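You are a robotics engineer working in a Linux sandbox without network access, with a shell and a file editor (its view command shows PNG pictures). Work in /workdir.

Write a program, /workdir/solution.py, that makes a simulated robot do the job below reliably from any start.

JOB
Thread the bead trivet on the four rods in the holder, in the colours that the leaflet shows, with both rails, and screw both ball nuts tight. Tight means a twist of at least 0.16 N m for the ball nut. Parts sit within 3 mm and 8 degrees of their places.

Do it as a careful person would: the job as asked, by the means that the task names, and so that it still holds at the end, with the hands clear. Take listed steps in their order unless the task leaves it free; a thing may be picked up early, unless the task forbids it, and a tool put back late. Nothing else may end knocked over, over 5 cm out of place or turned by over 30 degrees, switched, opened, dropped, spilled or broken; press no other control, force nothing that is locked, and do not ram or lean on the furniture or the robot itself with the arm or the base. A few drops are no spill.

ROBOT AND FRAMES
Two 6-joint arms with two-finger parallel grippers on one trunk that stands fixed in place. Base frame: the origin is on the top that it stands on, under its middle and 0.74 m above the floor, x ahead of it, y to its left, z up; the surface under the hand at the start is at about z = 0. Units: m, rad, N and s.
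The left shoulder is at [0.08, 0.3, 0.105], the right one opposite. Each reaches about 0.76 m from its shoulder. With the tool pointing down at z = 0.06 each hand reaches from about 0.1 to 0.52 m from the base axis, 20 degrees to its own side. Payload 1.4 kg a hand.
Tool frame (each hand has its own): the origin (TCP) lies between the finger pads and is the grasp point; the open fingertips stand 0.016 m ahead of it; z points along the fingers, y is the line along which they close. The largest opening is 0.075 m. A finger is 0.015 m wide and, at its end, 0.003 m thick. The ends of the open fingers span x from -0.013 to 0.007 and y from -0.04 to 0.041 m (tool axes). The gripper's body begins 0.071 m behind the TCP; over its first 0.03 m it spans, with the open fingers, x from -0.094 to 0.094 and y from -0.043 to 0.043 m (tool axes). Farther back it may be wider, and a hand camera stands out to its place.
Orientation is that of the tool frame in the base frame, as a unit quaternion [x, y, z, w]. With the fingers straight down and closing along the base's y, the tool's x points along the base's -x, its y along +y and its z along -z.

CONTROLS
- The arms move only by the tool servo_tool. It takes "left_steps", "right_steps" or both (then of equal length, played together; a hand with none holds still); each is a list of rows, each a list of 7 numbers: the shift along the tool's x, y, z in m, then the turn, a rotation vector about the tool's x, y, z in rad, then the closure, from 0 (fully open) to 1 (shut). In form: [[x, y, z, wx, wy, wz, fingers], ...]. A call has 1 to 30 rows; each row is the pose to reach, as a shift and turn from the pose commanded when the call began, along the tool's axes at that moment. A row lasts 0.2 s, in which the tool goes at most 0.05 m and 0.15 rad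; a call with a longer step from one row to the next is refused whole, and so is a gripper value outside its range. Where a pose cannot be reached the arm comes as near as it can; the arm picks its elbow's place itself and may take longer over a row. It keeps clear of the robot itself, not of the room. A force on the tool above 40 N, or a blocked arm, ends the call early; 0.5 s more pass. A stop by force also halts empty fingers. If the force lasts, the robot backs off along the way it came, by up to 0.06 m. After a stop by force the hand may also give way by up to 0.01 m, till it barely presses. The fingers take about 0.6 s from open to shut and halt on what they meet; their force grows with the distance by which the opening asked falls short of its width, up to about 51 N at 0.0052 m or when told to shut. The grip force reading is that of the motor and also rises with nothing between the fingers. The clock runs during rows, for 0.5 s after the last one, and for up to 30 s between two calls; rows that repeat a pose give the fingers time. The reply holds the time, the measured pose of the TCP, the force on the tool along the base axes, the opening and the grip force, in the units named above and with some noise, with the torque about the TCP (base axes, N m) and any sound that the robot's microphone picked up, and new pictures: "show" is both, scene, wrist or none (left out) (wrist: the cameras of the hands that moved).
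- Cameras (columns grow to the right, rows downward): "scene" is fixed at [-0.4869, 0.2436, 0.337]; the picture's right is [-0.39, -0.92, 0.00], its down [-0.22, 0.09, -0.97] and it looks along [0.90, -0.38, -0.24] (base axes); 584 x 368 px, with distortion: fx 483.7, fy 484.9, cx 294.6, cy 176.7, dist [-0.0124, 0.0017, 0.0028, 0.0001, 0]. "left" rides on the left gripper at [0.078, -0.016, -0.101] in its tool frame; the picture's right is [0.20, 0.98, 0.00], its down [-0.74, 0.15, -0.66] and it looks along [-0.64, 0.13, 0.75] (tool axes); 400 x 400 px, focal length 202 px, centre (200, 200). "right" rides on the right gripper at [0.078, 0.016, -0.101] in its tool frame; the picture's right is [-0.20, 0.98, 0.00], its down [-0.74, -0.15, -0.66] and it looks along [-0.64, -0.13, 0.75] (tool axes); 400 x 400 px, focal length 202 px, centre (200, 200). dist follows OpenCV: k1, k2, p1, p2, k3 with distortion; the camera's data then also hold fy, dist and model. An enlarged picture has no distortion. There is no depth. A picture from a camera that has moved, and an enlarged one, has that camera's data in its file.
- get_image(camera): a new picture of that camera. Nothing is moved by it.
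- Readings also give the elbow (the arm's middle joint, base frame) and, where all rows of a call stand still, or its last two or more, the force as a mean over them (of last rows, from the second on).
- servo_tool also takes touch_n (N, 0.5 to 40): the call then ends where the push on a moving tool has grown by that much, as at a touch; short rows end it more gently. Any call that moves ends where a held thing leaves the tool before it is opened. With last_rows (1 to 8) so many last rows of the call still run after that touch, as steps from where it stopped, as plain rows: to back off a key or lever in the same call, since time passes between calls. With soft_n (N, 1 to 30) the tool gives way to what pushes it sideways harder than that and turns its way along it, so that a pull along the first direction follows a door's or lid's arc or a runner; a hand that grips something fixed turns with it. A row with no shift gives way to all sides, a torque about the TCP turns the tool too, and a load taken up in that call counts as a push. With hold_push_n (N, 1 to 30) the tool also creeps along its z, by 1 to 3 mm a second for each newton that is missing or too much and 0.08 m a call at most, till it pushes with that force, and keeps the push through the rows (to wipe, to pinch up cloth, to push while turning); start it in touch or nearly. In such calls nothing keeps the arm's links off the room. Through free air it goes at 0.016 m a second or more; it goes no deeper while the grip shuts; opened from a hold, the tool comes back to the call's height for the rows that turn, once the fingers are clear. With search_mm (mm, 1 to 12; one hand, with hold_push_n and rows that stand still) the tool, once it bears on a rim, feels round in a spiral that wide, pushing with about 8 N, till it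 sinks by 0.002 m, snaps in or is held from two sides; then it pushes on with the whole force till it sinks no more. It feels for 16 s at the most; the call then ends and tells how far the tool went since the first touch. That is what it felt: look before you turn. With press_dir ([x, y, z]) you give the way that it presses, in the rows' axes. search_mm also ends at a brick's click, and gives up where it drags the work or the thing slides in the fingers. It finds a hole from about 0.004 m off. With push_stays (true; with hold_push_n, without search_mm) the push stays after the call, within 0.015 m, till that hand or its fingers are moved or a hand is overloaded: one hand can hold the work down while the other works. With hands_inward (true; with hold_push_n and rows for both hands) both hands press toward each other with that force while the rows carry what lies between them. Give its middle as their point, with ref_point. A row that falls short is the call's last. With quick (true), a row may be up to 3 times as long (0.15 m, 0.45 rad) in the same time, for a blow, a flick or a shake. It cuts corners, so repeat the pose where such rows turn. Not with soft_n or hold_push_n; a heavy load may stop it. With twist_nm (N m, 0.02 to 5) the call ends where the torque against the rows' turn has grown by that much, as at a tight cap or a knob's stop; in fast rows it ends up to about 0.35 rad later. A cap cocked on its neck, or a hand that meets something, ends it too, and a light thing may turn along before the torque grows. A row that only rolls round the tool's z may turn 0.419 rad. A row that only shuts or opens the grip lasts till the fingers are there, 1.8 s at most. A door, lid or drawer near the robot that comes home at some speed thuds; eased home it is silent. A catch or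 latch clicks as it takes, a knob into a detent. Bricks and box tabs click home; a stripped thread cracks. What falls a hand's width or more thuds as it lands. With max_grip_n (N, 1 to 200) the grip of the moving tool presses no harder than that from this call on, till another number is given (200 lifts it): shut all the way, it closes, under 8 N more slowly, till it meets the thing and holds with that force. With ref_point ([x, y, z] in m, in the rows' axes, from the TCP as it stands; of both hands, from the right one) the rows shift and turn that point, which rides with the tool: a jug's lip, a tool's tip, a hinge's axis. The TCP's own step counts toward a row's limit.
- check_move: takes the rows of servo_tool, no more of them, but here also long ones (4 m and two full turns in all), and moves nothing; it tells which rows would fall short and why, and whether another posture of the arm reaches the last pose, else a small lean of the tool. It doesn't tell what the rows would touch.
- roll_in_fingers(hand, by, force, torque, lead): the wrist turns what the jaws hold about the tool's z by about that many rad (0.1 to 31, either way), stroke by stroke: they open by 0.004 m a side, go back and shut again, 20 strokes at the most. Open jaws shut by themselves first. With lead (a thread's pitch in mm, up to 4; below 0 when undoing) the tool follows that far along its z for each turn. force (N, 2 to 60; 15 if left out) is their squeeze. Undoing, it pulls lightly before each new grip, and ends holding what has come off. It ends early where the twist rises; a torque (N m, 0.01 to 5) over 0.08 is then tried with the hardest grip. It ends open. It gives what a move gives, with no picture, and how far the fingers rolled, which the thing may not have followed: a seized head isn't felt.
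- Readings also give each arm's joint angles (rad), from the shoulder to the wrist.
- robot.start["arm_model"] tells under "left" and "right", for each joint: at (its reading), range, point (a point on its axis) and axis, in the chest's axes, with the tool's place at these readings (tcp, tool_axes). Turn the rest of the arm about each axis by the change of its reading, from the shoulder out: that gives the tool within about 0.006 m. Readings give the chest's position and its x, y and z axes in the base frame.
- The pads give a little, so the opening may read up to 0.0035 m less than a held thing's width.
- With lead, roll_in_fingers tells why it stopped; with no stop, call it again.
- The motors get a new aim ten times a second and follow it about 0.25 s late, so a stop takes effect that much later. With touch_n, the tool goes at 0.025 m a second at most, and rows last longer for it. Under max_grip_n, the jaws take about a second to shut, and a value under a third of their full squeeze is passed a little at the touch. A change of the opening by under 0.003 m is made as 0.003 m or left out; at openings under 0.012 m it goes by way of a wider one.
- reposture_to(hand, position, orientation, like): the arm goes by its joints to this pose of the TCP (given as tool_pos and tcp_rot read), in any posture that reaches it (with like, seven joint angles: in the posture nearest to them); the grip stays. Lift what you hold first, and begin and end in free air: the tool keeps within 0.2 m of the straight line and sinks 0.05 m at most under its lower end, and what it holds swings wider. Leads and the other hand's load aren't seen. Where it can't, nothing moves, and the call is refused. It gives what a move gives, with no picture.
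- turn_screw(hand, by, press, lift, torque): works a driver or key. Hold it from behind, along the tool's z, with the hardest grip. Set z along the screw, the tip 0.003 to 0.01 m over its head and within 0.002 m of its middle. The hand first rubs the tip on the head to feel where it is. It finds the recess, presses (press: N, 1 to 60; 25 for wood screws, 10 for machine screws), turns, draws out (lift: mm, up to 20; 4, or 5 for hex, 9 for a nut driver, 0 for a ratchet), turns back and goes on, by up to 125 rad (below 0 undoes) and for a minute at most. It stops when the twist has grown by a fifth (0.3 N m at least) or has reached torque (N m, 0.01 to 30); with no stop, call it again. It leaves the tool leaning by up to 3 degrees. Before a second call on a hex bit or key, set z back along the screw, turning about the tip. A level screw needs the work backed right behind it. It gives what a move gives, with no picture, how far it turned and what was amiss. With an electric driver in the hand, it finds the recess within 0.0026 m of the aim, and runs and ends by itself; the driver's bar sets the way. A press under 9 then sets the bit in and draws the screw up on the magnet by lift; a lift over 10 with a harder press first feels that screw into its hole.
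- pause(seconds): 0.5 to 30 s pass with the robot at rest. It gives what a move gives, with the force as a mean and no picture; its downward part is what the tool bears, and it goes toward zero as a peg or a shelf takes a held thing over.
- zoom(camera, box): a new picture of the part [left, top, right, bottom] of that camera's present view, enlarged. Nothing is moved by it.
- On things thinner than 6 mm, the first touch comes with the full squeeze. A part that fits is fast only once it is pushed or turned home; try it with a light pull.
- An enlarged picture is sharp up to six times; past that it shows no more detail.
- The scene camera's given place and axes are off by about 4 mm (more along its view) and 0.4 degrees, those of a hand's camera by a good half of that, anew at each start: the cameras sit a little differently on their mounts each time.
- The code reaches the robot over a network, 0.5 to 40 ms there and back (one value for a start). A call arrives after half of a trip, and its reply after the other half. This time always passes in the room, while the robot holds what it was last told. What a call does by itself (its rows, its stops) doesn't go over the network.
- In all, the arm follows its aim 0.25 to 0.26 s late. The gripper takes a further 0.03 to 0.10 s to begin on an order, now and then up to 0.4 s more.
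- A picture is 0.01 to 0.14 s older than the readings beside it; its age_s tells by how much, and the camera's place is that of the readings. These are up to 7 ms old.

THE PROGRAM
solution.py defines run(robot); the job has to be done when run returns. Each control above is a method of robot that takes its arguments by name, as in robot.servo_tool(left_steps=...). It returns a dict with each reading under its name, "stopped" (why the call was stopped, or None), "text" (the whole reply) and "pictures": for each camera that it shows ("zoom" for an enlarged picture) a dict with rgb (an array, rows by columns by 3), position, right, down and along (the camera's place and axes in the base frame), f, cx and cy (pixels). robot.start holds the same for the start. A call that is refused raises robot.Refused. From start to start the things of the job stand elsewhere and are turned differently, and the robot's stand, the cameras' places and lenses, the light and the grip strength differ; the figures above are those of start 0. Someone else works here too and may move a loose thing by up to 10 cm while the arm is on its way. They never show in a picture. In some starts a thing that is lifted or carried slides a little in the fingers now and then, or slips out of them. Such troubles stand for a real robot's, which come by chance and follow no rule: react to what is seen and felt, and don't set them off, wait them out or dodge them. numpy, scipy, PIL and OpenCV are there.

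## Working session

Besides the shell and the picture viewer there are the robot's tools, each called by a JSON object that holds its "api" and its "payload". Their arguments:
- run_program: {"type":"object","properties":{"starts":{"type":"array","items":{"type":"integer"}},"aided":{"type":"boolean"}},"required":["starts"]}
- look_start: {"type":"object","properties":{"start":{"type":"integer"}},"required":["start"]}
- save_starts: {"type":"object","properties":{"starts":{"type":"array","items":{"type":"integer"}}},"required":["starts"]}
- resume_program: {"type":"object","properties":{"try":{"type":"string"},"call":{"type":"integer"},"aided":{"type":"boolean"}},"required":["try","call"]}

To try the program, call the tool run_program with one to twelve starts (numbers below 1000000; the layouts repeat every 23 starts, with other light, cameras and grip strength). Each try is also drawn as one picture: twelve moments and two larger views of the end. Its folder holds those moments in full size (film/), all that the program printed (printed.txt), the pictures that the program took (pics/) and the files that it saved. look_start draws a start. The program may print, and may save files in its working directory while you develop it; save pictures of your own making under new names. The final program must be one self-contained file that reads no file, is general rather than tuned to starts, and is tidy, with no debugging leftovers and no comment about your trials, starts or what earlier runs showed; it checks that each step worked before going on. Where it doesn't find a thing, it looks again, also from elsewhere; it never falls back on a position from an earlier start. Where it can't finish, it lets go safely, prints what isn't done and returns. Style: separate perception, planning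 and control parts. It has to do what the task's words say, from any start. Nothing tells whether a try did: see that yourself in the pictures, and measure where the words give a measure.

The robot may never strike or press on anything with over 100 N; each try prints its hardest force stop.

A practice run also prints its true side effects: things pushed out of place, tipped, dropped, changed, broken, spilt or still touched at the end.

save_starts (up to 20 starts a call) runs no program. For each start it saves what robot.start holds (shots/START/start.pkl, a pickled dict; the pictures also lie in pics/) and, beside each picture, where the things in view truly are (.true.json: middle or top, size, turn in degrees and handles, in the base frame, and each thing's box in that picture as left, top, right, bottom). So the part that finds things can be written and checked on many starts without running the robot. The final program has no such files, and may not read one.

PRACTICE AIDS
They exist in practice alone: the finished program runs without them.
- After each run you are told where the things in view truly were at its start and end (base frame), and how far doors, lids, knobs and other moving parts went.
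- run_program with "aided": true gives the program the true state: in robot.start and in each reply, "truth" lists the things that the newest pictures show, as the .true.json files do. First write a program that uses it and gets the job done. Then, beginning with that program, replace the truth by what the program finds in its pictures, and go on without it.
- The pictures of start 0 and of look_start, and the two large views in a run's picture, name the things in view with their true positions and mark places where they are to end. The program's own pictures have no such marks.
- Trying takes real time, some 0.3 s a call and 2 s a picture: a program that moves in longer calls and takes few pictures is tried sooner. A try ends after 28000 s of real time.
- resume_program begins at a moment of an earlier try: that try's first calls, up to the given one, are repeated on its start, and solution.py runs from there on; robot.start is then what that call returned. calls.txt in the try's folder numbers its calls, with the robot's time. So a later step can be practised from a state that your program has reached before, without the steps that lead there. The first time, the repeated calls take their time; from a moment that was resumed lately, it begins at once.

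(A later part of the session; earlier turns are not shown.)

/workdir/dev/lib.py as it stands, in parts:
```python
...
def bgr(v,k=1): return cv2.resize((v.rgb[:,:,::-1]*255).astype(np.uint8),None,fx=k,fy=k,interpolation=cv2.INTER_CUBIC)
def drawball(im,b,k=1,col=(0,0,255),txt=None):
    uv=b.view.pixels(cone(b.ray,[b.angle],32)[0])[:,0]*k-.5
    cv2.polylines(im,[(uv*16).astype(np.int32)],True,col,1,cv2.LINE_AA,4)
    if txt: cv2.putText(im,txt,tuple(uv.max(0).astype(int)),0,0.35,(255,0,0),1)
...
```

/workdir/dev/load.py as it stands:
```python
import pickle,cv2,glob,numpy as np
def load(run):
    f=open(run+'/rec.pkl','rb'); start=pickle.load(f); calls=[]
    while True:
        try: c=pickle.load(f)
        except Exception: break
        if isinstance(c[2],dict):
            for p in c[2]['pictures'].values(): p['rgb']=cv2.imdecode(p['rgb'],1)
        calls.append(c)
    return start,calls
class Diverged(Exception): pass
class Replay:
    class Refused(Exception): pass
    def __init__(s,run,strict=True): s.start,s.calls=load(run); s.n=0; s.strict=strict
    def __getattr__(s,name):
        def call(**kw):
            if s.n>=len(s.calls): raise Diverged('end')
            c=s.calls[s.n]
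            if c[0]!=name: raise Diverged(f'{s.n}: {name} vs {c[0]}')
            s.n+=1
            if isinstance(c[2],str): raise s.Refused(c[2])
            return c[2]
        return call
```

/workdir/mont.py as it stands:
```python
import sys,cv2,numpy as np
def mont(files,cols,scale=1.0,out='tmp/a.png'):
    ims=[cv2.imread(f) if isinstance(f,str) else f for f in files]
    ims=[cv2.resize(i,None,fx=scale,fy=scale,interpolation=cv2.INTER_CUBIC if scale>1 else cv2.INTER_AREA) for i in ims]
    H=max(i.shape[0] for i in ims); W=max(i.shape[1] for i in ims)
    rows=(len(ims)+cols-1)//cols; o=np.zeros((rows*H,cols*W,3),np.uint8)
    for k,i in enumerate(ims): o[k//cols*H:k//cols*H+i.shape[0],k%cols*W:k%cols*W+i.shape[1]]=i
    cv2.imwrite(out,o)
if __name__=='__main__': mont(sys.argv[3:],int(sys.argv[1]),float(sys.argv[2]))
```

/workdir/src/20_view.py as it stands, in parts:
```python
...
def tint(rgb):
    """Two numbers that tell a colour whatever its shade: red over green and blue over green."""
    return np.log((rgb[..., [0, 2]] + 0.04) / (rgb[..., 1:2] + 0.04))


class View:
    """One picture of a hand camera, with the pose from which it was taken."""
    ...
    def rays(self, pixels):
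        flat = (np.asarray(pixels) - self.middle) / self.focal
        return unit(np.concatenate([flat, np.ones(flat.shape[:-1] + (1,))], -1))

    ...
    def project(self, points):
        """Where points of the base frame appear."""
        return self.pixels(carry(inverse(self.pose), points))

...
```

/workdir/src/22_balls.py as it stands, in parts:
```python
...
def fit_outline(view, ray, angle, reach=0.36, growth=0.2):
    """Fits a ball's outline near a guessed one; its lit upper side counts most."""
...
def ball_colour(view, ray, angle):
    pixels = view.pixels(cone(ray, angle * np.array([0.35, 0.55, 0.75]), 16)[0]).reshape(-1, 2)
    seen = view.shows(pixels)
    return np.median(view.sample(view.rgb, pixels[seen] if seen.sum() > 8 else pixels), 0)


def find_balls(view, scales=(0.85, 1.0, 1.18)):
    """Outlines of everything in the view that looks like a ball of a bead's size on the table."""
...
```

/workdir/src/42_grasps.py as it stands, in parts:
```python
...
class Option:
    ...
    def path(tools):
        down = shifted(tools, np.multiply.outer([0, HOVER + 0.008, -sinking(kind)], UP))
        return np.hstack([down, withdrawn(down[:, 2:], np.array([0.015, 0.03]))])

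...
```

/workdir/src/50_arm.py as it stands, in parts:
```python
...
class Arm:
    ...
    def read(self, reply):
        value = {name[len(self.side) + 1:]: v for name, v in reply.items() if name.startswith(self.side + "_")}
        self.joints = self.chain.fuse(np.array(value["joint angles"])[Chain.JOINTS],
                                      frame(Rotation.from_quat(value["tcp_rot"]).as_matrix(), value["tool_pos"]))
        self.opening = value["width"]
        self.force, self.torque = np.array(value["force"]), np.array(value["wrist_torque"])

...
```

```bash
cd /workdir; cat src/22_balls.py src/24_calibrate.py src/28_edges.py src/29_looks.py
```

```text
# ---------------------------------------------------------------- beads and ball nuts

BEARINGS, SIZES = 64, np.linspace(0.4, 1.6, 97)
LOOKS = {"pink": ([0.88, 0.32, -0.35], [0.11, 0.08, 0.12]), "purple": ([0.35, 0.63, -0.47], [0.09, 0.11, 0.12]),
         "teal": ([-0.75, 0.0, -0.25], [0.16, 0.06, 0.12]), "cream": ([0.07, -0.22, -0.06], [0.05, 0.07, 0.06]),
         "nut": ([0.31, -0.26, -0.42], [0.08, 0.07, 0.08]), "rail": ([0.3, -0.52, -0.17], [0.06, 0.08, 0.08])}


@dataclass(eq=False)
class Ball:
    """The round outline of a bead or nut in one view."""
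    view: View
    ray: np.ndarray
    angle: float
    support: float
    kind: str

    @property
    def radius(self):
        return NUT_RADIUS if self.kind == "nut" else BEAD_RADIUS

    @property
    def height(self):
        return NUT_DEPTH if self.kind == "nut" else TRAY_HEIGHT + BEAD_HEIGHT / 2

    @property
    def local(self):
        """The middle in the camera's frame, as the outline's size gives it."""
        return self.ray * self.radius / np.sin(self.angle)

    @property
    def place(self):
        """The middle in the base frame, if the ball lies on the table or on a tray."""
        return self.view.ground(self.ray, self.height)[0]

    @property
    def distance(self):
        return self.view.ground(self.ray, self.height)[1]

    @property
    def excess(self):
        """How much larger the outline is than that of such a ball lying there, as a share."""
        return np.sin(self.angle) * self.distance / self.radius - 1


def cone(ray, angles, count):
    """Directions round rays: an axis of `count` bearings, then one for the angles."""
    first = unit(np.cross(ray, [0.0, 1.0, 0.0]))
    across = ring(count) @ np.stack([first, np.cross(ray, first)], -2)
    angles = np.asarray(angles)[..., None, :, None]
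    return np.cos(angles) * ray[..., None, None, :] + np.sin(angles) * across[..., None, :], across


def outline_edges(view, ray, angle):
    """Edge strength round a guessed outline by bearing and size, and how far each bearing counts."""
    directions, across = cone(ray, angle * SIZES, BEARINGS)
    pixels = view.pixels(directions)
    colours = view.sample(view.lab, pixels)
    blur, modes = (0.6, max(1.2, 40 / (view.focal * angle)), 0), ("wrap", "nearest", "nearest")
    radial, around = (np.linalg.norm(ndimage.gaussian_filter(colours, blur, order, mode=modes), axis=2)
                      for order in ((0, 1, 0), (1, 0, 0)))
    radial, around = radial / (SIZES[1] - SIZES[0]), around * BEARINGS / (2 * np.pi)
    lit = np.clip(1.2 + 2.5 * across @ view.pose[2, :3], 0.1, 1.0)
    return radial, around, lit, view.shows(pixels[:, len(SIZES) // 2]), across


def fit_outline(view, ray, angle, reach=0.36, growth=0.2):
    """Fits a ball's outline near a guessed one; its lit upper side counts most."""
    design, bearings = np.c_[ring(BEARINGS), np.ones(BEARINGS)], np.arange(BEARINGS)
    for spread in ((reach, growth), (0.09, 0.06), None, None):
        radial, around, lit, seen, across = outline_edges(view, ray, angle)
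        if (lit * seen).sum() < 12:
            return None
        if spread:
            shifts, sizes = np.linspace(-1, 1, 15) * spread[0], 1 + np.linspace(-1, 1, 11) * spread[1]
            tries = np.array(np.meshgrid(shifts, shifts, sizes)).reshape(3, -1).T
            votes = np.sqrt(np.maximum(radial - 1.5 * around, 0)) * (lit * seen)[:, None]
            cells = np.clip(np.round((tries @ design.T - SIZES[0]) / (SIZES[1] - SIZES[0])), 0, len(SIZES) - 1)
            answer = tries[votes[bearings, cells.astype(int)].sum(1).argmax()]
        else:
            offsets, strength = crest(radial, len(SIZES) // 2, 8)
            sizes = 1 + offsets * (SIZES[1] - SIZES[0])
            trust = lit * seen * np.minimum(strength / np.percentile(strength[seen], 70), 1.0)
            answer = np.array([0.0, 0.0, 1.0])
            for scale in (0.04, 0.03, 0.02, 0.02):
                weights = trust / (1 + ((sizes - design @ answer) / scale) ** 2)
                answer = np.linalg.lstsq(design * weights[:, None], sizes * weights, rcond=None)[0]
        ray = unit(ray + angle * (answer[0] * across[0] + answer[1] * across[BEARINGS // 4]))
        angle = angle * np.clip(answer[2], 0.7, 1.3)
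    fitting = np.abs(sizes - design @ answer) < 0.025 + 0.25 / (angle * view.focal)
    fitting &= around[:, len(SIZES) // 2] < 0.3 * strength
    support = (fitting * lit * seen).sum() / max((lit * seen).sum(), 0.7 * lit.sum())
    return Ball(view, ray, angle, support, name_colour(ball_colour(view, ray, angle)))


def name_colour(rgb):
    """The kind of part that has this colour, or "" if none has."""
    look = np.r_[tint(rgb), 0.3 * np.log(rgb[1] + 0.04)]
    gaps = {kind: np.linalg.norm((look - usual) / spread) for kind, (usual, spread) in LOOKS.items()}
    kind = min(gaps, key=gaps.get)
    return kind if gaps[kind] < 4.5 and kind != "rail" else ""


def ball_colour(view, ray, angle):
    pixels = view.pixels(cone(ray, angle * np.array([0.35, 0.55, 0.75]), 16)[0]).reshape(-1, 2)
    seen = view.shows(pixels)
    return np.median(view.sample(view.rgb, pixels[seen] if seen.sum() > 8 else pixels), 0)


def find_balls(view, scales=(0.85, 1.0, 1.18)):
    """Outlines of everything in the view that looks like a ball of a bead's size on the table."""
    step = max(2, int(view.focal / 130))
    grid = view.grid(step)
    rays = view.rays(grid)
    distance = view.ground(rays, BEAD_RADIUS)[1]
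    likely = (distance < 0.75) & view.shows(grid)
    smooth = cv2.GaussianBlur(view.lab, (0, 0), 0.4 * step)
    scores = np.zeros((len(scales),) + likely.shape)
    for score, scale in zip(scores, scales):
        angles = (scale * BEAD_RADIUS / distance[likely])[:, None] * [0.65, 1.35]
        colours = view.sample(smooth, view.pixels(cone(rays[likely], angles, 12)[0]))
        inside = np.median(colours[:, :, 0], 1, keepdims=True)
        contrast = np.sort(np.linalg.norm(colours[:, :, 1] - inside, axis=2), 1)
        mottle = np.sort(np.linalg.norm(colours[:, :, 0] - inside, axis=2), 1)
        score[likely] = contrast[:, 1:5].mean(1) - mottle[:, 6:9].mean(1)
    best = scores.max(0)
    peaks = np.argwhere((best == ndimage.maximum_filter(best, 7)) & (best > 2.0))
    balls = []
    for row, column in sorted(map(tuple, peaks), key=lambda at: -best[at])[:40]:
        angle = scales[scores[:, row, column].argmax()] * BEAD_RADIUS / distance[row, column]
        ray = rays[row, column]
        if name_colour(ball_colour(view, ray, angle)) and all(angle_between(ray, b.ray) > angle for b in balls):
            ball = fit_outline(view, ray, angle)
            if ball and ball.kind and ball.support > 0.62:
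                balls.append(ball)
    return balls


# ---------------------------------------------------------------- self-calibration on fingertips and beads

def find_mount(views):
    """Where the camera sits on the hand, from the tips of the fingers: all that stays dark in every view."""
    view, nominal = views[0], views[0].calibration.nominal_mount
    brightest = np.sort([v.lab[..., 0] for v in views], 0)[-2]
    steps = np.arange(-10, 10, 0.125)
    tips, rays = np.array([FINGERTIP * [1, sign, 1] + [0, sign * view.opening / 2, 0] for sign in (-1, 1)]), []
    for tip in tips:
        end, root = view.pixels(carry(inverse(nominal), [tip, tip - [0.005, 0, 0.01]]))
        ahead = unit(end - root)
        grid = end + steps[:, None, None] * ahead + steps[:, None] * ahead[::-1] * [1, -1]
        patch = view.sample(brightest, grid)
        dark = patch < (np.percentile(patch, 3) + np.percentile(patch, 70)) / 2
        length = np.argmin(np.r_[dark.sum(1) > 8, False])
        if not 16 < length < len(steps):
            return nominal
        rays.append(nominal[:3, :3] @ view.rays(grid[length - 12:length][dark[length - 12:length]].mean(0)))
    across = np.eye(3) - np.einsum("ni,nj->nij", rays, rays)
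    place = np.linalg.solve(across.sum(0), np.einsum("nij,nj->i", across, tips))
    return frame(nominal[:3, :3], place) if np.linalg.norm(place - nominal[:3, 3]) < 0.012 else nominal


def group(balls, gap):
    """Sorts sightings into one list for each ball, the nearest sighting first."""
    groups = []
    for ball in sorted(balls, key=lambda b: b.distance):
        fitting = [g for g in groups if g[0].kind == ball.kind and all(b.view is not ball.view for b in g)]
        gaps = [np.linalg.norm(g[0].place - ball.place) for g in fitting]
        if gaps and min(gaps) < gap:
            fitting[int(np.argmin(gaps))].append(ball)
        else:
            groups.append([ball])
    return groups


def rough_turn(calibration, beads):
    """The offsets of the wrist joints under which sightings from different postures coincide best."""
    views = list({id(b.view): b.view for b in beads}.values())
    joints, view_of = np.array([v.joints for v in views]), [views.index(b.view) for b in beads]
    rays = np.array([b.ray for b in beads])
    ranges = np.array([np.linalg.norm(b.local) for b in beads])
    kinds = np.array([b.kind for b in beads])
    apart = cdist(joints[view_of], joints[view_of]) > 0.1
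    first, second = np.nonzero(np.triu(apart & (kinds[:, None] == kinds)))
    steps = np.radians(np.arange(-7.5, 7.6, 1.25))
    turns = np.array(np.meshgrid(steps, steps, steps)).reshape(3, -1).T
    cameras = (calibration.chain.forward(joints + np.c_[0 * turns, turns][:, None]) @ calibration.mount)[:, view_of]
    origins, directions = cameras[..., :3, 3], (cameras[..., :3, :3] @ rays[:, :, None])[..., 0]
    distances = (beads[0].height - origins[..., 2]) / np.minimum(directions[..., 2], -1e-3)
    places = origins + directions * distances[..., None]
    sized = 1 / (1 + ((distances / ranges - 1) / 0.06) ** 2)
    gaps = np.linalg.norm(places[:, first] - places[:, second], axis=2) / (ranges[first] + ranges[second])
    score = (np.exp(-0.5 * (gaps / 0.015) ** 2) * sized[:, first] * sized[:, second]).sum(1) + sized.sum(1)
    return turns[score.argmax()]


def adjust(calibrations, tracks):
    """Refines the calibrations together with the places of the beads; returns the misfit in rad."""
    sightings = [(ball, k) for k, track in enumerate(tracks) for ball in track]
    views = list({id(ball.view): ball.view for ball, _ in sightings}.values())
    view_of = np.array([views.index(ball.view) for ball, _ in sightings])
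    track_of = np.array([k for _, k in sightings])
    rays, angles = np.array([b.ray for b, _ in sightings]), np.array([b.angle for b, _ in sightings])
    places, joints = np.array([track[0].place for track in tracks]), np.array([v.joints for v in views])
    owner = np.array([calibrations.index(v.calibration) for v in views])
    count = len(calibrations) * len(Calibration.SPREAD)

    def misfit(x):
        values = x[:count].reshape(len(calibrations), -1) * Calibration.SPREAD
        cameras = np.array([c.camera(joints, v) for c, v in zip(calibrations, values)])
        cameras = cameras[owner, np.arange(len(views))][view_of]
        beads = places + np.c_[x[count:].reshape(-1, 2) * 0.01, np.zeros(len(places))]
        local = np.einsum("nji,nj->ni", cameras[:, :3, :3], beads[track_of] - cameras[:, :3, 3])
        size = np.sin(angles) * np.linalg.norm(local, axis=1) / BEAD_RADIUS - 1
        errors = np.r_[(unit(local) - rays).ravel() / 0.003, (size + 0.03) / 0.05]
        return np.r_[errors / (1 + errors ** 2 / 4) ** 0.25, x[:count]]

    start = np.r_[np.ravel([c.values / c.SPREAD for c in calibrations]), np.zeros(2 * len(tracks))]
    answer = least_squares(misfit, start, max_nfev=12)
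    for calibration, values in zip(calibrations, answer.x[:count].reshape(len(calibrations), -1)):
        calibration.values = values * calibration.SPREAD
    return 0.003 * np.median(np.linalg.norm(answer.fun[:rays.size].reshape(-1, 3), axis=1))


def common_shift(first, second):
    """The shift that lays most beads of the second list on beads of their colour in the first."""
    shifts = np.array([a.place - b.place for a in first for b in second if a.kind == b.kind] + [np.zeros(3)])
    shifts = shifts[np.linalg.norm(shifts, axis=1) < 0.06]
    votes = np.exp(-0.5 * (np.linalg.norm(shifts[:, None] - shifts, axis=2) / 0.01) ** 2)
    best = votes[votes.sum(1).argmax()]
    return best @ shifts / best.sum()


def calibrate(calibrations, balls):
    """Finds how both arms err from beads seen in several postures; returns the misfit in rad."""
    def tracks(sightings, gap, least=2):
        for ball in sightings:
            ball.view.pose = ball.view.calibration.camera(ball.view.joints)
        usable = [b for b in sightings if abs(b.excess) < 0.15 and b.distance < 0.65]
        return [track for track in group(usable, gap) if len(track) >= least]

    beads, maps = [b for b in balls if b.kind in COLOURS], []
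    for calibration in calibrations:
        own = [b for b in beads if b.view.calibration is calibration]
        if len(own) < 8:
            return np.inf
        calibration.values = np.r_[np.zeros(3), rough_turn(calibration, own), np.zeros(9)]
        found = tracks(own, 0.022)
        if len(found) < 3:
            return np.inf
        adjust([calibration], found)
        maps.append([track[0] for track in tracks(own, 0.022, 1)])
    shift = common_shift(*maps)
    calibrations[0].values[12:] -= shift / 2
    calibrations[1].values[12:] += shift / 2
    adjust(calibrations, tracks(beads, 0.022))
    return adjust(calibrations, tracks(beads, 0.018))


# ---------------------------------------------------------------- exact poses from edges
# An edge point is a row of seven numbers: its place, the edge's direction and how far it is trusted.

def line(start, end, count, trust=1.0):
    start, end = np.array(start, float), np.array(end, float)
    shares = (np.arange(count)[:, None] + 0.5) / count
    return np.c_[start + shares * (end - start), np.tile(unit(end - start), (count, 1)), np.full(count, trust)]


def loop(points, trust=1.0):
    return np.c_[points, unit(np.roll(points, -1, 0) - np.roll(points, 1, 0)), np.full(len(points), trust)]


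def circle(middle, radius, count):
    return loop(middle + radius * np.c_[ring(count), np.zeros(count)])


def rim(size, height, spacing, eye=None, near=False):
    """The level edges of a box at one height: all four, or only those near or far from the eye."""
    edges = [np.zeros((0, 7))]
    for axis, sign in ((0, -1), (0, 1), (1, -1), (1, 1)):
        middle, run = np.array([0.0, 0.0, height]), np.eye(3)[1 - axis] * (size[1 - axis] / 2 - 0.002)
        middle[axis] = sign * size[axis] / 2
        if eye is None or (sign * eye[axis] > size[axis] / 2) == near:
            edges.append(line(middle - run, middle + run, max(5, int(size[1 - axis] / spacing))))
    return np.vstack(edges)


def ball_edges(kind, eye, count=72):
    """The outline of a bead or nut, whose flat ends cut into the sphere."""
    middle, radius = middle_of(kind), width_of(kind) / 2
    sight = eye - middle
    share = radius / np.linalg.norm(sight)
    first = unit(np.cross(sight, [1e-3, 0.0, 1.0]))
    spokes = ring(count) @ np.array([first, np.cross(unit(sight), first)])
    points = radius * (share * unit(sight) + np.sqrt(max(1 - share ** 2, 0.0)) * spokes)
    height = np.clip(points[:, 2], -middle[2], height_of(kind) - middle[2])
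    across = unit(points[:, :2]) * np.sqrt(np.maximum(radius ** 2 - height ** 2, 0.0))[:, None]
    return loop(middle + np.c_[across, height])


def rail_edges(eye):
    holes = [circle([x, 0, RAIL[2]], RAIL_HOLE, 12) for x in ROD_TIPS[:, 0]]
    return np.vstack([rim(RAIL, RAIL[2], 0.004), rim(RAIL, 0.0, 0.008, eye, near=True)] + holes)


def part_edges(kind, eye):
    return rail_edges(eye) if kind == "rail" else ball_edges(kind, eye)


def leaflet_edges(_eye):
    c = leaflet_corners()
    return np.vstack([line(c[0], c[1], 30), line(c[0], c[2], 20), line(c[1], c[3], 20), line(c[2], c[3], 20)])


def holder_edges(stack, eye):
    """The edges of the holder, its rods and the parts on them that show from the eye's place."""
    edges = [rim(PLATE, PLATE[2], 0.006, eye), rim(PLATE, PLATE_FOOT, 0.006, eye, near=True),
             rim(RAIL, SOCKET[2], 0.006)]
    edges += [circle(SCREW * [sign, 1, 1], SCREW_RADIUS, 12) for sign in (-1, 1)]
    for tip in ROD_TIPS:
        away = unit((tip - eye) * [1, 1, 0])
        for side in np.outer([-1, 1], np.cross(UP, away)) * ROD_RADIUS:
            edges.append(line(tip + side - 0.003 * UP, tip + side - 0.033 * UP, 10))
            edges.append(line(tip + side - 0.033 * UP, tip * [1, 1, 0] + side + 0.03 * UP, 12, 0.7))
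        top = circle(tip, TIP_RADIUS, 24)
        edges.append(top[(top[:, :3] - tip) @ away > 0.7 * TIP_RADIUS])
    for part in stack:
        own = eye - part.place
        loose = rim(RAIL, RAIL[2], 0.006) if part.kind == "rail" else ball_edges(part.kind, own, 16)
        edges.append(np.c_[loose[:, :3] + part.place, loose[:, 3:6], np.full(len(loose), 0.15)])
    edges = np.vstack(edges)
    return edges[~hidden(stack, edges[:, :3], eye)]


def hidden(stack, points, eye):
    """Which points of the holder's frame lie behind or inside its rods, its socket or the stack."""
    sight, slack = eye - points, 0.0003
    covered = behind_box(points, sight, box_corners(SOCKET - 2 * slack))
    for tip in ROD_TIPS:
        share = np.clip(((tip - points) * sight)[:, :2].sum(1) / (sight[:, :2] ** 2).sum(1), 0, 1)
        nearest = points + share[:, None] * sight - tip
        covered |= (np.hypot(*nearest[:, :2].T) < ROD_RADIUS - slack) & (nearest[:, 2] < -slack)
    for part in stack:
        if part.kind == "rail":
            covered |= behind_box(points, sight, box_corners(RAIL - 2 * slack, slack) + part.place)
        else:
            covered |= behind_ball(points, sight, part.middle, width_of(part.kind) / 2 - slack)
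    return covered


def behind_ball(points, sight, middle, radius):
    share = np.clip(((middle - points) * sight).sum(1) / (sight ** 2).sum(1), 0, 1)
    return np.linalg.norm(points + share[:, None] * sight - middle, axis=1) < radius


def behind_box(points, sight, box):
    shares = (np.array([box.min(0), box.max(0)])[:, None] - points) / np.where(sight == 0, 1e-9, sight)
    return np.maximum(shares.min(0).max(1), 0) < np.minimum(shares.max(0).min(1), 1)


def edge_profiles(view, pose, edges, reach):
    """For each visible edge point: edge strength across it, its motion in pixels per twist, its trust."""
    placed = inverse(view.pose) @ pose
    points, tangents = edges[:, :3], edges[:, 3:6]
    pixels = view.pixels(carry(placed, points))
    along = unit(view.pixels(carry(placed, points + 1e-4 * tangents)) - pixels)
    normals = along[:, ::-1] * [1, -1]
    moved = view.pixels(carry(np.array([nudged(placed, 1e-5 * axis) for axis in np.eye(6)]), points))
    motion = np.einsum("kni,ni->nk", moved - pixels, normals) / 1e-5
    seen = view.shows(pixels) & (carry(placed, points)[:, 2] > 0.02)
    offsets = np.arange(-reach * 3, reach * 3 + 1) / 3
    probes = pixels[seen, None] + offsets[:, None] * normals[seen, None]
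    colours = np.array([view.sample(view.lab, probes + k * along[seen, None]) for k in (-2, -1, 0, 1, 2)])
    across = np.linalg.norm(ndimage.gaussian_filter1d(colours.mean(0), 1.8, 1, 1, mode="nearest"), axis=2) * 3
    lengthwise = np.linalg.norm(ndimage.gaussian_filter1d(colours[4] - colours[0], 1.8, 1), axis=2) / 4
    return np.maximum(across - lengthwise, 0) * view.shows(probes), motion[seen], edges[seen, 6]


@dataclass
class Fit:
    """A fitted pose, the share of its visible edges that were found, their number and its covariance."""
    pose: np.ndarray
    support: float
    count: int
    covariance: np.ndarray

    def doubt(self, point):
        """How far off a point of the body may be."""
        motion = np.hstack([np.cross(point, np.eye(3)), np.eye(3)])
        return np.sqrt(np.linalg.eigvalsh(motion @ self.covariance @ motion.T).max())


def fit_edges(views, edges, pose, spread):
    """Fits a body's pose to its edges in the views; spread is how far off it may be, as twists."""
    def profiles(reach):
        now = nudged(pose, scale @ state)
        parts = [edge_profiles(v, now, edges(carry(inverse(now), v.pose[:3, 3])), reach) for v in views]
        strength, motion, trust = (np.concatenate(column) for column in zip(*parts))
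        return strength, motion @ scale, trust

    scale = spread if np.ndim(spread) == 2 else np.diag(spread)[:, np.nonzero(spread)[0]]
    random, state = np.random.default_rng(0), np.zeros(scale.shape[1])
    for width in (1.2, 0.4):
        strength, motion, trust = profiles(40)
        if len(motion) < 12:
            return Fit(pose, 0.0, 0, scale @ scale.T)
        votes = np.sqrt(np.minimum(strength, 12.0))
        middle, cloud = np.zeros_like(state), width * np.eye(len(state))
        for blur in (9.0, 6.0, 4.0, 3.0, 2.0, 1.0):
            tries = middle + random.standard_normal((1500, len(state))) @ cloud
            tries[0] = middle
            cells = np.clip(np.round(tries @ motion.T * 3).astype(int) + 120, 0, 240)
            score = ndimage.gaussian_filter1d(votes, blur, 1)[np.arange(len(motion)), cells].mean(1)
            best = tries[np.argsort(0.01 * ((state + tries) ** 2).sum(1) - score)[:40]]
            middle, cloud = best[:5].mean(0), np.linalg.cholesky(np.cov(best.T) + 1e-6 * np.eye(len(state))).T
        state = state + middle
    for reach in (9, 6, 5):
        strength, motion, trust = profiles(4)
        offsets, height = crest(strength, 12, reach)
        offsets, step = offsets / 3, np.zeros_like(state)
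        sharp = trust * np.minimum(height / 3.0, 1.0) * (np.abs(offsets) < (reach - 1) / 3)
        for _ in range(4):
            weights = sharp / (1 + ((offsets - motion @ step) / 0.6) ** 2) / 0.6 ** 2
            normal = motion.T @ (motion * weights[:, None]) + np.eye(len(state))
            step = np.linalg.solve(normal, motion.T @ (weights * offsets) - state)
        state = state + step
    found = (height > 1.0) & (np.abs(offsets - motion @ step) < 0.9)
    return Fit(nudged(pose, scale @ state), trust @ found / max(trust.sum(), 1.0), len(motion),
               scale @ np.linalg.inv(normal) @ scale.T)


# ---------------------------------------------------------------- parts and holder from close by

CELL = 0.01


def outline(kind, pose, view):
    """Points round a part as the view shows it."""
    if kind == "rail":
        return carry(pose, box_corners(RAIL + 0.001, -0.0005))
    return carry(pose, ball_edges(kind, carry(inverse(pose), view.pose[:3, 3]), 24)[:, :3])


def fit_part(views, kind, pose, shift, turn=(0.0, 0.0, 0.0)):
    """The pose of a part that lies within about that shift and, for a rail, that turn of a guess."""
    spread = np.r_[np.multiply(turn, kind == "rail"), np.broadcast_to(shift, 3)]
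    return fit_edges(views, partial(part_edges, kind), pose, spread)


def fit_holder(views, scene, doubt):
    """The holder's pose in the views; doubt is how far the rods' tips may be from where they were last seen."""
    spread = np.diag(np.r_[np.full(3, 1.5 * doubt + 0.002), np.full(3, doubt)])
    spread[3:, :3] = np.cross(ROD_TIPS.mean(0), spread[:3, :3].T).T
    return fit_edges(views, partial(holder_edges, scene.stack()), scene.holder, spread)


def bare_table(views):
    """The cells of the table round which the views show nothing but table."""
    axes = np.arange(0.0, 0.7, CELL), np.arange(-0.7, 0.7, CELL)
    cells = np.stack(np.meshgrid(*axes, [0.0], indexing="ij"), -1)[:, :, 0]
    green, total = np.zeros((2,) + cells.shape[:2])
    for view in views:
        pixels = view.project(cells)
        weight = view.shows(pixels) / np.linalg.norm(cells - view.pose[:3, 3], axis=-1) ** 4
        green, total = green + weight * view.sample(view.surfaces, pixels)[..., TABLE], total + weight
    return cells[ndimage.distance_transform_edt(green > 0.6 * total) > 3][:, :2]
```

```bash
cd /workdir; ls -d runs/*; for d in runs/009_* runs/010_*; do echo $d $(stat -c '%w' $d/solution.py | cut -c12-19) $(stat -c '%y' $d/pics/* | sort | sed -n '1p;$p' | cut -c12-19 | tr '\n' ' ') $(ls $d/pics | wc -l); done; ls runs/013_start0/pics | wc -l; head -50 runs/013_start0/calls.txt | tail -12 | cut -c1-150; cat dev/lib.py; cat tmp/m.py
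```

```text
runs/002_start1
runs/003_start16
runs/004_start14
runs/005_start14
runs/006_start14
runs/007_start16
runs/008_start16
runs/008_start7
runs/009_start12
runs/009_start4
runs/009_start9
runs/010_start0
runs/010_start11
runs/010_start15
runs/010_start16
runs/010_start18
runs/010_start19
runs/010_start2
runs/010_start7
runs/010_start8
runs/011_start0
runs/012_start2
runs/013_start0
runs/009_start12 14:21:56 00:00:00 00:00:00 54
runs/009_start4 14:21:55 00:00:00 00:00:00 54
runs/009_start9 14:21:55 00:00:00 00:00:00 54
runs/010_start0 14:23:29 00:00:00 00:00:00 54
runs/010_start11 14:23:27 00:00:00 00:00:00 54
runs/010_start15 14:24:15 00:00:00 00:00:00 54
runs/010_start16 14:23:55 00:00:00 00:00:00 54
runs/010_start18 14:23:58 00:00:00 00:00:00 54
runs/010_start19 14:23:56 00:00:00 00:00:00 54
runs/010_start2 14:23:25 00:00:00 00:00:00 54
runs/010_start7 14:23:49 00:00:00 00:00:00 54
runs/010_start8 14:23:28 00:00:00 00:00:00 54
432
39 40.4 s get_image
40 40.5 s zoom
41 40.5 s zoom
42 42.5 s servo_tool
43 60.9 s servo_tool
44 60.9 s get_image
45 61.8 s zoom
46 63.1 s servo_tool
47 63.2 s zoom
48 65.3 s servo_tool
49 67.5 s servo_tool
50 68.6 s servo_tool
import glob,sys,json,time,pickle
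import os
if os.path.exists("/workdir/tmp/a.png"): os.remove("/workdir/tmp/a.png")
sys.path.insert(0,'/workdir/dev')
from load import *
from mont import mont
for _f in sorted(glob.glob('/workdir/src/*.py')): exec(compile(open(_f).read(),_f,'exec'))
np.set_printoptions(precision=4,suppress=True,linewidth=170)
SURVEYS=sorted(glob.glob('/workdir/runs/009_*')+glob.glob('/workdir/runs/010_*'),key=lambda s:int(s.split('start')[1]))
def truth(start,name='trivet bead'):
    B=set()
    for f in glob.glob(f'/workdir/shots/{start%23}/pics/*.true.json'):
        for t in json.load(open(f))['things']:
            if name in t['name']: B.add(tuple(t['centre'])+(t['yaw'],))
    return np.array(sorted(B)).reshape(-1,4)
def cals(s):
    out={}
    for side in ['left','right']:
        T=frame(Rotation.from_quat(s[side+'_tcp_rot']).as_matrix(),s[side+'_tool_pos'])
        out[side]=Calibration(Chain(s['arm_model'][side],np.array(s['chest position'])),inverse(T)@camera_pose(s['pictures'][side]))
    return out
def survey(run):
    s,calls=load(run); C=cals(s); V={'left':[],'right':[]}
    for n,kw,r in calls:
        if n in('get_image','zoom'):
            V[kw['camera']].append(View(list(r['pictures'].values())[0],C[kw['camera']],0.075))
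    return C,V
def bgr(v,k=1): return cv2.resize((v.rgb[:,:,::-1]*255).astype(np.uint8),None,fx=k,fy=k,interpolation=cv2.INTER_CUBIC)
def drawball(im,b,k=1,col=(0,0,255),txt=None):
    uv=b.view.pixels(cone(b.ray,[b.angle],32)[0])[:,0]*k-.5
    cv2.polylines(im,[(uv*16).astype(np.int32)],True,col,1,cv2.LINE_AA,4)
    if txt: cv2.putText(im,txt,tuple(uv.max(0).astype(int)),0,0.35,(255,0,0),1)
def calibrated(run):
    C,V=survey(run); cal=pickle.load(open(run+'/cal.pkl','rb'))
    for side,c in C.items():
        c.values=cal[side]
        for v in V[side]: v.pose=c.camera(v.joints)
    return C,V
def drawedges(im,v,pose,edges,k=1,col=(0,0,255)):
    e=edges(carry(inverse(pose),v.pose[:3,3]))
    for u in v.project(carry(pose,e[:,:3]))*k-.5:
        if abs(u).max()<5000: cv2.circle(im,tuple((u*16).round().astype(int)),12,col,-1,cv2.LINE_AA,4)
def build_scene(run):
    import os
    C,V=calibrated(run); views=V['left']+V['right']
    if os.path.exists(run+'/scene.pkl'):
        H,L,P=pickle.load(open(run+'/scene.pkl','rb')); return C,V,Scene(H,L,[Part(*p) for p in P])
    L=find_standing(LEAFLET_PATTERN,views)[0][1]; H=find_standing(HOLDER_PATTERN,views)[0][1]
    for v in views: v.hide(carry(L,leaflet_corners()))
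    P=[('rail',T) for s,T in find_standing(RAIL_PATTERN,views)[:2]]
    G=group([b for v in views for b in find_balls(v) if abs(b.excess)<.15],.03)
    for k in COLOURS+('nut',):
        for g in sorted([g for g in G if g[0].kind==k],key=lambda g:-sum(b.support/b.distance**2 for b in g))[:2 if k=='nut' else 4]:
            P.append((k,frame(None,g[0].place-middle_of(k))))
    pickle.dump((H,L,P),open(run+'/scene.pkl','wb')); return C,V,Scene(H,L,[Part(*p) for p in P])
def tilt_of(g): return int(round(np.degrees(np.arctan2(inverse(g.hold)[0,2],-inverse(g.hold)[2,2]))))
class Run:
    """Views of a recorded run, with the survey's calibration."""
    def __init__(s,run):
        import os
        s.start,s.calls=load(run); s.C=cals(s.start); s.V={}; w={'left':.075,'right':.075}; s.w={}
        for i,(n,kw,r) in enumerate(s.calls):
            if not isinstance(r,dict): continue
            for k in w: w[k]=r.get(k+'_width',w[k])
            if n in('get_image','zoom') and kw['camera']!='scene': s.w[i]=w[kw['camera']]
        if os.path.exists(run+'/cal.pkl'):
            for k,v in pickle.load(open(run+'/cal.pkl','rb')).items(): s.C[k].values=v
        else:
            calibrate(list(s.C.values()),[b for i in sorted(s.w)[:20] for b in find_balls(s.view(i))]); pickle.dump({k:c.values for k,c in s.C.items()},open(run+'/cal.pkl','wb'))
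    def view(s,i):
        n,kw,r=s.calls[i]; return View(list(r['pictures'].values())[0],s.C[kw['camera']],s.w[i])
    def holder(s,run):
        if not os.path.exists(run+'/holder.pkl'):
            pickle.dump(find_standing(HOLDER_PATTERN,[s.view(i) for i in sorted(s.w)[:24]])[0][1],open(run+'/holder.pkl','wb'))
        return pickle.load(open(run+'/holder.pkl','rb'))
import sys; sys.path.insert(0,'dev')
from lib import *
s,calls=load(sys.argv[1]); ims=[]
for a in sys.argv[4:]:
    rng=range(int(a.split('-')[0]),int(a.split('-')[-1])+1)
    for i in rng:
        if i<len(calls) and isinstance(calls[i][2],dict):
            for p in calls[i][2]['pictures'].values():
                im=p['rgb'][:,:,::-1].copy(); cv2.putText(im,str(i),(5,25),0,.9,(0,0,255),2); ims.append(im)
mont(ims,int(sys.argv[2]),float(sys.argv[3]))
```

```bash
cd /workdir; cat dev/load.py; cat >> dev/lib.py <<'EOF'

def _build(x):
    if isinstance(x, tuple) and len(x) == 2 and isinstance(x[1], dict):
        o = object.__new__(globals()[x[0]]); o.__dict__.update({k: _build(v) for k, v in x[1].items()})
        if x[0] == 'Arm': o.chain = o.calibration.chain
        return o
    return [_build(v) for v in x] if isinstance(x, list) else x
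class Try:
    """A recorded try with the job's own calibration; calls are numbered as in log.txt."""
    def __init__(s,run,ck=None):
        s.run=run; s.start,calls=load(run); n0=s.start.get('first_call',0); s.calls={n0+1+i:c for i,c in enumerate(calls)}
        s.cks=sorted(int(f.split('ck_')[1][:-4]) for f in glob.glob(run+'/ck_*.pkl')); s.ck=ck
        s.w={}; w={'left':s.start.get('left_width',.075),'right':s.start.get('right_width',.075)}
        for i,(n,kw,r) in s.calls.items():
            if not isinstance(r,dict): continue
            for k in w: w[k]=r.get(k+'_width',w[k])
            if n in('get_image','zoom') and kw['camera']!='scene': s.w[i]=w[kw['camera']]
    def job(s,i=10**9):
        c=[k for k in s.cks if k<=i]
        return _build(pickle.load(open(s.run+'/ck_%d.pkl'%c[-1] if c else s.ck or s.run+'/ck_%d.pkl'%s.cks[0],'rb')))
    def view(s,i,job=None):
        n,kw,r=s.calls[i]; job=job or s.job(i)
        return View(list(r['pictures'].values())[0],job.arms[kw['camera']=='right'].calibration,s.w[i])
    def joints(s,i,side):
        a=s.job(i).arms[side=='right']; a.read(s.calls[i][2]); return a.joints
EOF
cat > tmp/t1.py <<'EOF'
import sys; sys.path.insert(0,'dev')
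from lib import *
T=Try('runs/013_start0'); v=T.view(267); job=T.job(267)
im=bgr(v,2)
for b in find_balls(v):
    drawball(im,b,2,txt=b.kind); print(b.kind,b.place,b.excess,b.support,b.distance)
for p in job.scene.loose:
    u=v.project(p.middle)*2
    cv2.drawMarker(im,tuple(u.astype(int)),(0,255,0))
cv2.imwrite('tmp/a.png',im)
EOF
export PYTHONPATH=$PYTHONPATH:/workdir; python3 tmp/t1.py
```

```text
import pickle,cv2,glob,numpy as np
def load(run):
    f=open(run+'/rec.pkl','rb'); start=pickle.load(f); calls=[]
    while True:
        try: c=pickle.load(f)
        except Exception: break
        if isinstance(c[2],dict):
            for p in c[2]['pictures'].values(): p['rgb']=cv2.imdecode(p['rgb'],1)
        calls.append(c)
    return start,calls
class Diverged(Exception): pass
class Replay:
    class Refused(Exception): pass
    def __init__(s,run,strict=True): s.start,s.calls=load(run); s.n=0; s.strict=strict
    def __getattr__(s,name):
        def call(**kw):
            if s.n>=len(s.calls): raise Diverged('end')
            c=s.calls[s.n]
            if c[0]!=name: raise Diverged(f'{s.n}: {name} vs {c[0]}')
            s.n+=1
            if isinstance(c[2],str): raise s.Refused(c[2])
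            return c[2]
        return call
teal [ 0.361  -0.3066  0.015 ] -0.0002948199568093557 0.9930605103232721 0.14904472902778237
teal [ 0.4794 -0.4305  0.015 ] -0.057910052649893684 0.6327102125834483 0.2763570755186031
teal [ 0.4064 -0.4054  0.015 ] 0.024687843566919332 0.6441903709954202 0.2116612869033074
```

View /workdir/tmp/a.png

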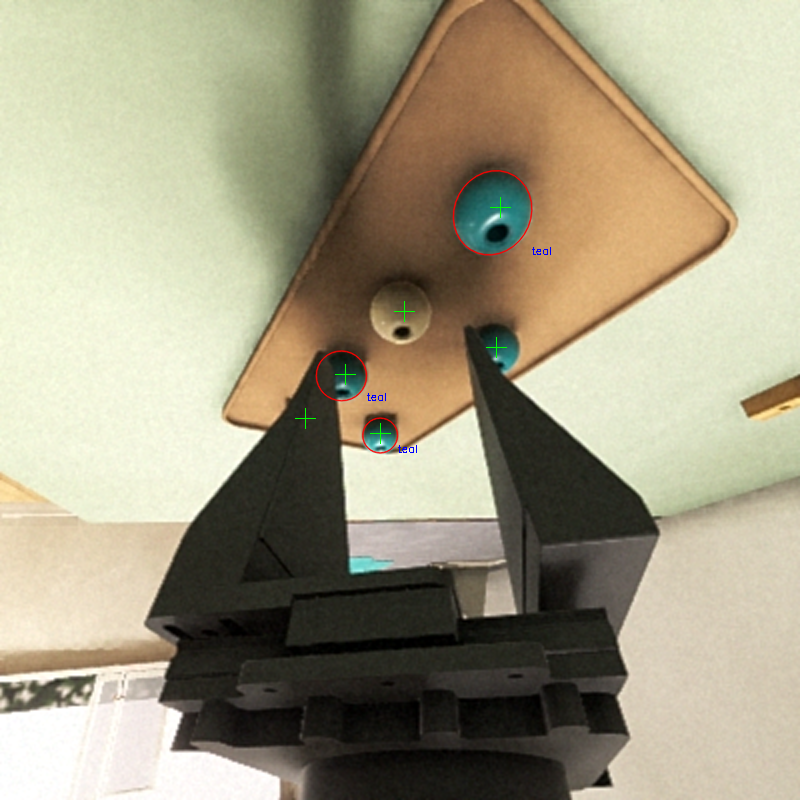

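```bash
cd /workdir; cat > tmp/t2.py <<'EOF'
import sys; sys.path.insert(0,'dev')
from lib import *
T=Try('runs/013_start0'); v=T.view(267); job=T.job(267)
ray=v.rays(np.array([200,156.])); b=fit_outline(v,ray,0.075); rgb=ball_colour(v,b.ray,b.angle); print(b.support,b.kind,rgb,tint(rgb),0.3*np.log(rgb[1]+.04))
arm=job.arms[0]
# commanded joints
np.set_printoptions(precision=1,suppress=True,linewidth=170)
for i in list(range(322,353))+list(range(410,446)):
    n,kw,r=T.calls[i]
    if n=='servo_tool':
        arm.read(r); print(i,len(kw['left_steps']),(arm.joints-[-0.9,0.1,2.0,0,1.57,0])*1e3,r['left_force'],r['left_wrist_torque'])
print(arm.joints, arm.chain.limits)
EOF
python3 tmp/t2.py
```

```text
0.8418537484041385 nut [0.4381 0.3613 0.2496] [ 0.1751 -0.3264] -0.27388567
322 8 [ 1880.3   634.9 -1370.2  1254.4   103.8   168.7] [0.8, -1.4, 1.0] [0.01, 0.01, -0.03]
325 9 [ 1824.8   448.8 -1039.8  1046.6    49.8   120.6] [0.3, -0.6, -0.4] [-0.01, 0.01, 0.0]
326 8 [ 1825.8   476.9 -1063.   1064.5    48.2   119. ] [0.4, -1.7, 1.2] [0.01, -0.01, 0.0]
327 8 [ 1831.5   462.6 -1036.3  1043.1    57.    122.5] [0.2, -0.8, 0.3] [0.01, 0.0, -0.01]
328 8 [ 1826.4   442.4 -1022.7  1039.2    45.6   120.1] [-1.3, 2.1, -1.9] [-0.06, 0.0, -0.01]
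329 8 [ 1828.5   442.9 -1037.7  1038.6    48.4   123.6] [-0.6, 0.1, 0.0] [-0.02, 0.04, 0.03]
332 8 [ 1823.1   443.1 -1025.9  1045.6    51.    120. ] [0.0, -1.0, 0.6] [0.0, 0.01, -0.02]
333 8 [ 1822.    439.9 -1035.   1040.9    47.3   117.2] [0.1, 1.6, -0.8] [-0.02, 0.02, -0.02]
334 8 [ 1824.6   449.9 -1048.4  1047.7    50.6   121.7] [0.3, -0.4, 0.8] [0.0, -0.02, -0.01]
335 8 [ 1818.3   450.4 -1046.4  1047.1    46.3   116.8] [0.9, -0.4, 0.5] [-0.03, 0.0, -0.01]
336 8 [ 1821.5   456.7 -1050.7  1058.9    45.9   118.2] [0.9, -0.8, 1.0] [-0.01, 0.0, 0.02]
339 8 [ 1826.7   443.9 -1008.8  1023.4    59.6   122.1] [1.1, -1.7, 1.2] [0.02, -0.02, 0.01]
340 8 [ 1824.8   428.9 -1012.2  1025.3    54.7   120.8] [1.2, -0.9, 0.3] [0.03, 0.03, 0.04]
341 8 [ 1831.2   436.5 -1022.9  1030.     64.5   121.4] [0.5, -0.5, 1.5] [0.02, 0.01, 0.01]
342 8 [ 1825.    437.4 -1013.6  1027.2    55.2   117.8] [0.1, -1.3, 1.0] [0.01, -0.01, -0.03]
343 8 [ 1827.3   433.3 -1010.2  1018.8    60.3   126.9] [-1.2, 2.8, -1.9] [-0.04, -0.02, 0.04]
346 8 [ 1822.4   450.7 -1048.8  1039.6    53.    115. ] [0.4, 0.7, 0.2] [-0.02, -0.01, -0.01]
347 8 [ 1825.9   450.9 -1022.8  1030.9    57.    118.6] [0.2, -0.5, 0.4] [0.02, 0.02, -0.01]
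350 9 [ 1826.4   472.8 -1014.2  1027.2    56.6   118.6] [-1.1, 0.5, 0.4] [0.02, 0.01, 0.02]
410 13 [1830.   404.2 -995.7 1014.3   63.5  120.5] [2.7, -2.1, 0.8] [0.04, 0.02, 0.0]
411 4 [ 1887.7   504.8 -1227.3  1159.6    93.4   163.9] [-2.0, 3.2, -2.6] [0.02, -0.02, -0.05]
412 8 [ 1880.4   500.2 -1137.6  1111.9    91.9   163.9] [-1.1, 0.6, -1.5] [0.02, -0.01, 0.0]
415 8 [ 1819.9   437.4 -1012.1  1019.     50.8   111.5] [1.1, -1.2, 0.8] [0.01, 0.01, 0.01]
416 8 [1830.5  436.3 -995.3 1020.    61.8  119.2] [-0.5, 0.1, -0.3] [-0.01, 0.05, 0.0]
417 8 [ 1829.6   433.5 -1033.4  1036.7    59.9   119.9] [0.6, 0.1, 0.2] [0.0, 0.05, 0.01]
418 8 [1825.8  421.  -978.5  999.3   57.4  117. ] [-2.1, 1.5, -1.0] [-0.04, -0.01, -0.02]
419 8 [ 1828.6   421.  -1007.3  1016.1    56.9   121.4] [1.3, -0.5, -0.1] [0.04, 0.01, -0.02]
422 8 [1826.9  421.7 -999.9 1016.5   58.   115. ] [1.0, -0.4, 0.8] [0.05, -0.03, -0.01]
423 8 [1827.2  421.7 -987.4 1013.9   62.5  115. ] [-1.5, 1.9, -2.1] [-0.06, 0.0, 0.02]
424 8 [1831.6  420.8 -993.2 1011.9   63.8  118.5] [0.6, 0.2, -0.3] [0.01, 0.0, 0.03]
425 8 [ 1836.3   425.3 -1002.3  1014.6    65.2   125.4] [0.7, -0.1, 0.6] [0.0, 0.01, 0.01]
426 8 [1830.   424.1 -989.3 1014.1   59.7  118.3] [0.9, -1.5, 1.7] [0.01, -0.01, 0.0]
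429 8 [ 1830.6   422.4 -1002.9  1010.7    64.4   117.2] [0.1, -0.6, 0.5] [-0.01, -0.01, 0.01]
430 8 [ 1828.3   432.6 -1004.9  1016.1    60.1   114.9] [0.6, -0.6, -0.4] [-0.01, 0.01, -0.01]
431 8 [ 1830.7   433.  -1008.5  1019.1    63.9   116.5] [-0.3, 0.0, -0.5] [0.0, -0.02, 0.01]
432 8 [ 1828.5   432.4 -1006.4  1021.7    62.1   112.8] [0.7, 0.1, -0.4] [-0.01, -0.01, -0.05]
433 8 [1827.   410.7 -972.3 1003.6   59.8  117.3] [0.0, 0.5, -0.9] [-0.01, -0.04, 0.0]
436 8 [ 1828.8   439.3 -1001.9  1017.8    64.6   113. ] [1.0, -1.2, 2.0] [0.05, 0.0, -0.01]
437 8 [1833.8  438.6 -996.3 1012.2   64.   118.7] [0.9, -2.3, 2.7] [0.07, 0.04, 0.01]
438 8 [ 1831.6   423.6 -1005.   1013.7    65.1   118.7] [-0.3, -0.6, -0.1] [-0.01, 0.01, -0.03]
439 8 [1827.9  422.4 -999.9 1013.9   58.5  112.4] [-0.3, 0.5, 0.1] [-0.04, -0.05, 0.01]
440 8 [1834.3  422.4 -990.7 1018.1   67.5  121.7] [0.0, 0.7, -0.7] [-0.02, -0.03, -0.04]
443 11 [1835.2  442.9 -996.9 1017.3   67.2  122.3] [-1.8, 3.0, 4.4] [0.08, 0.04, -0.01]
[0.9 0.5 1.  1.  1.6 0.1] [[-2.6  3. ]
 [-1.5  2.1]
 [ 0.   3.1]
 [-1.5  1.5]
 [ 0.   3.1]
 [-2.1  2.1]]
```

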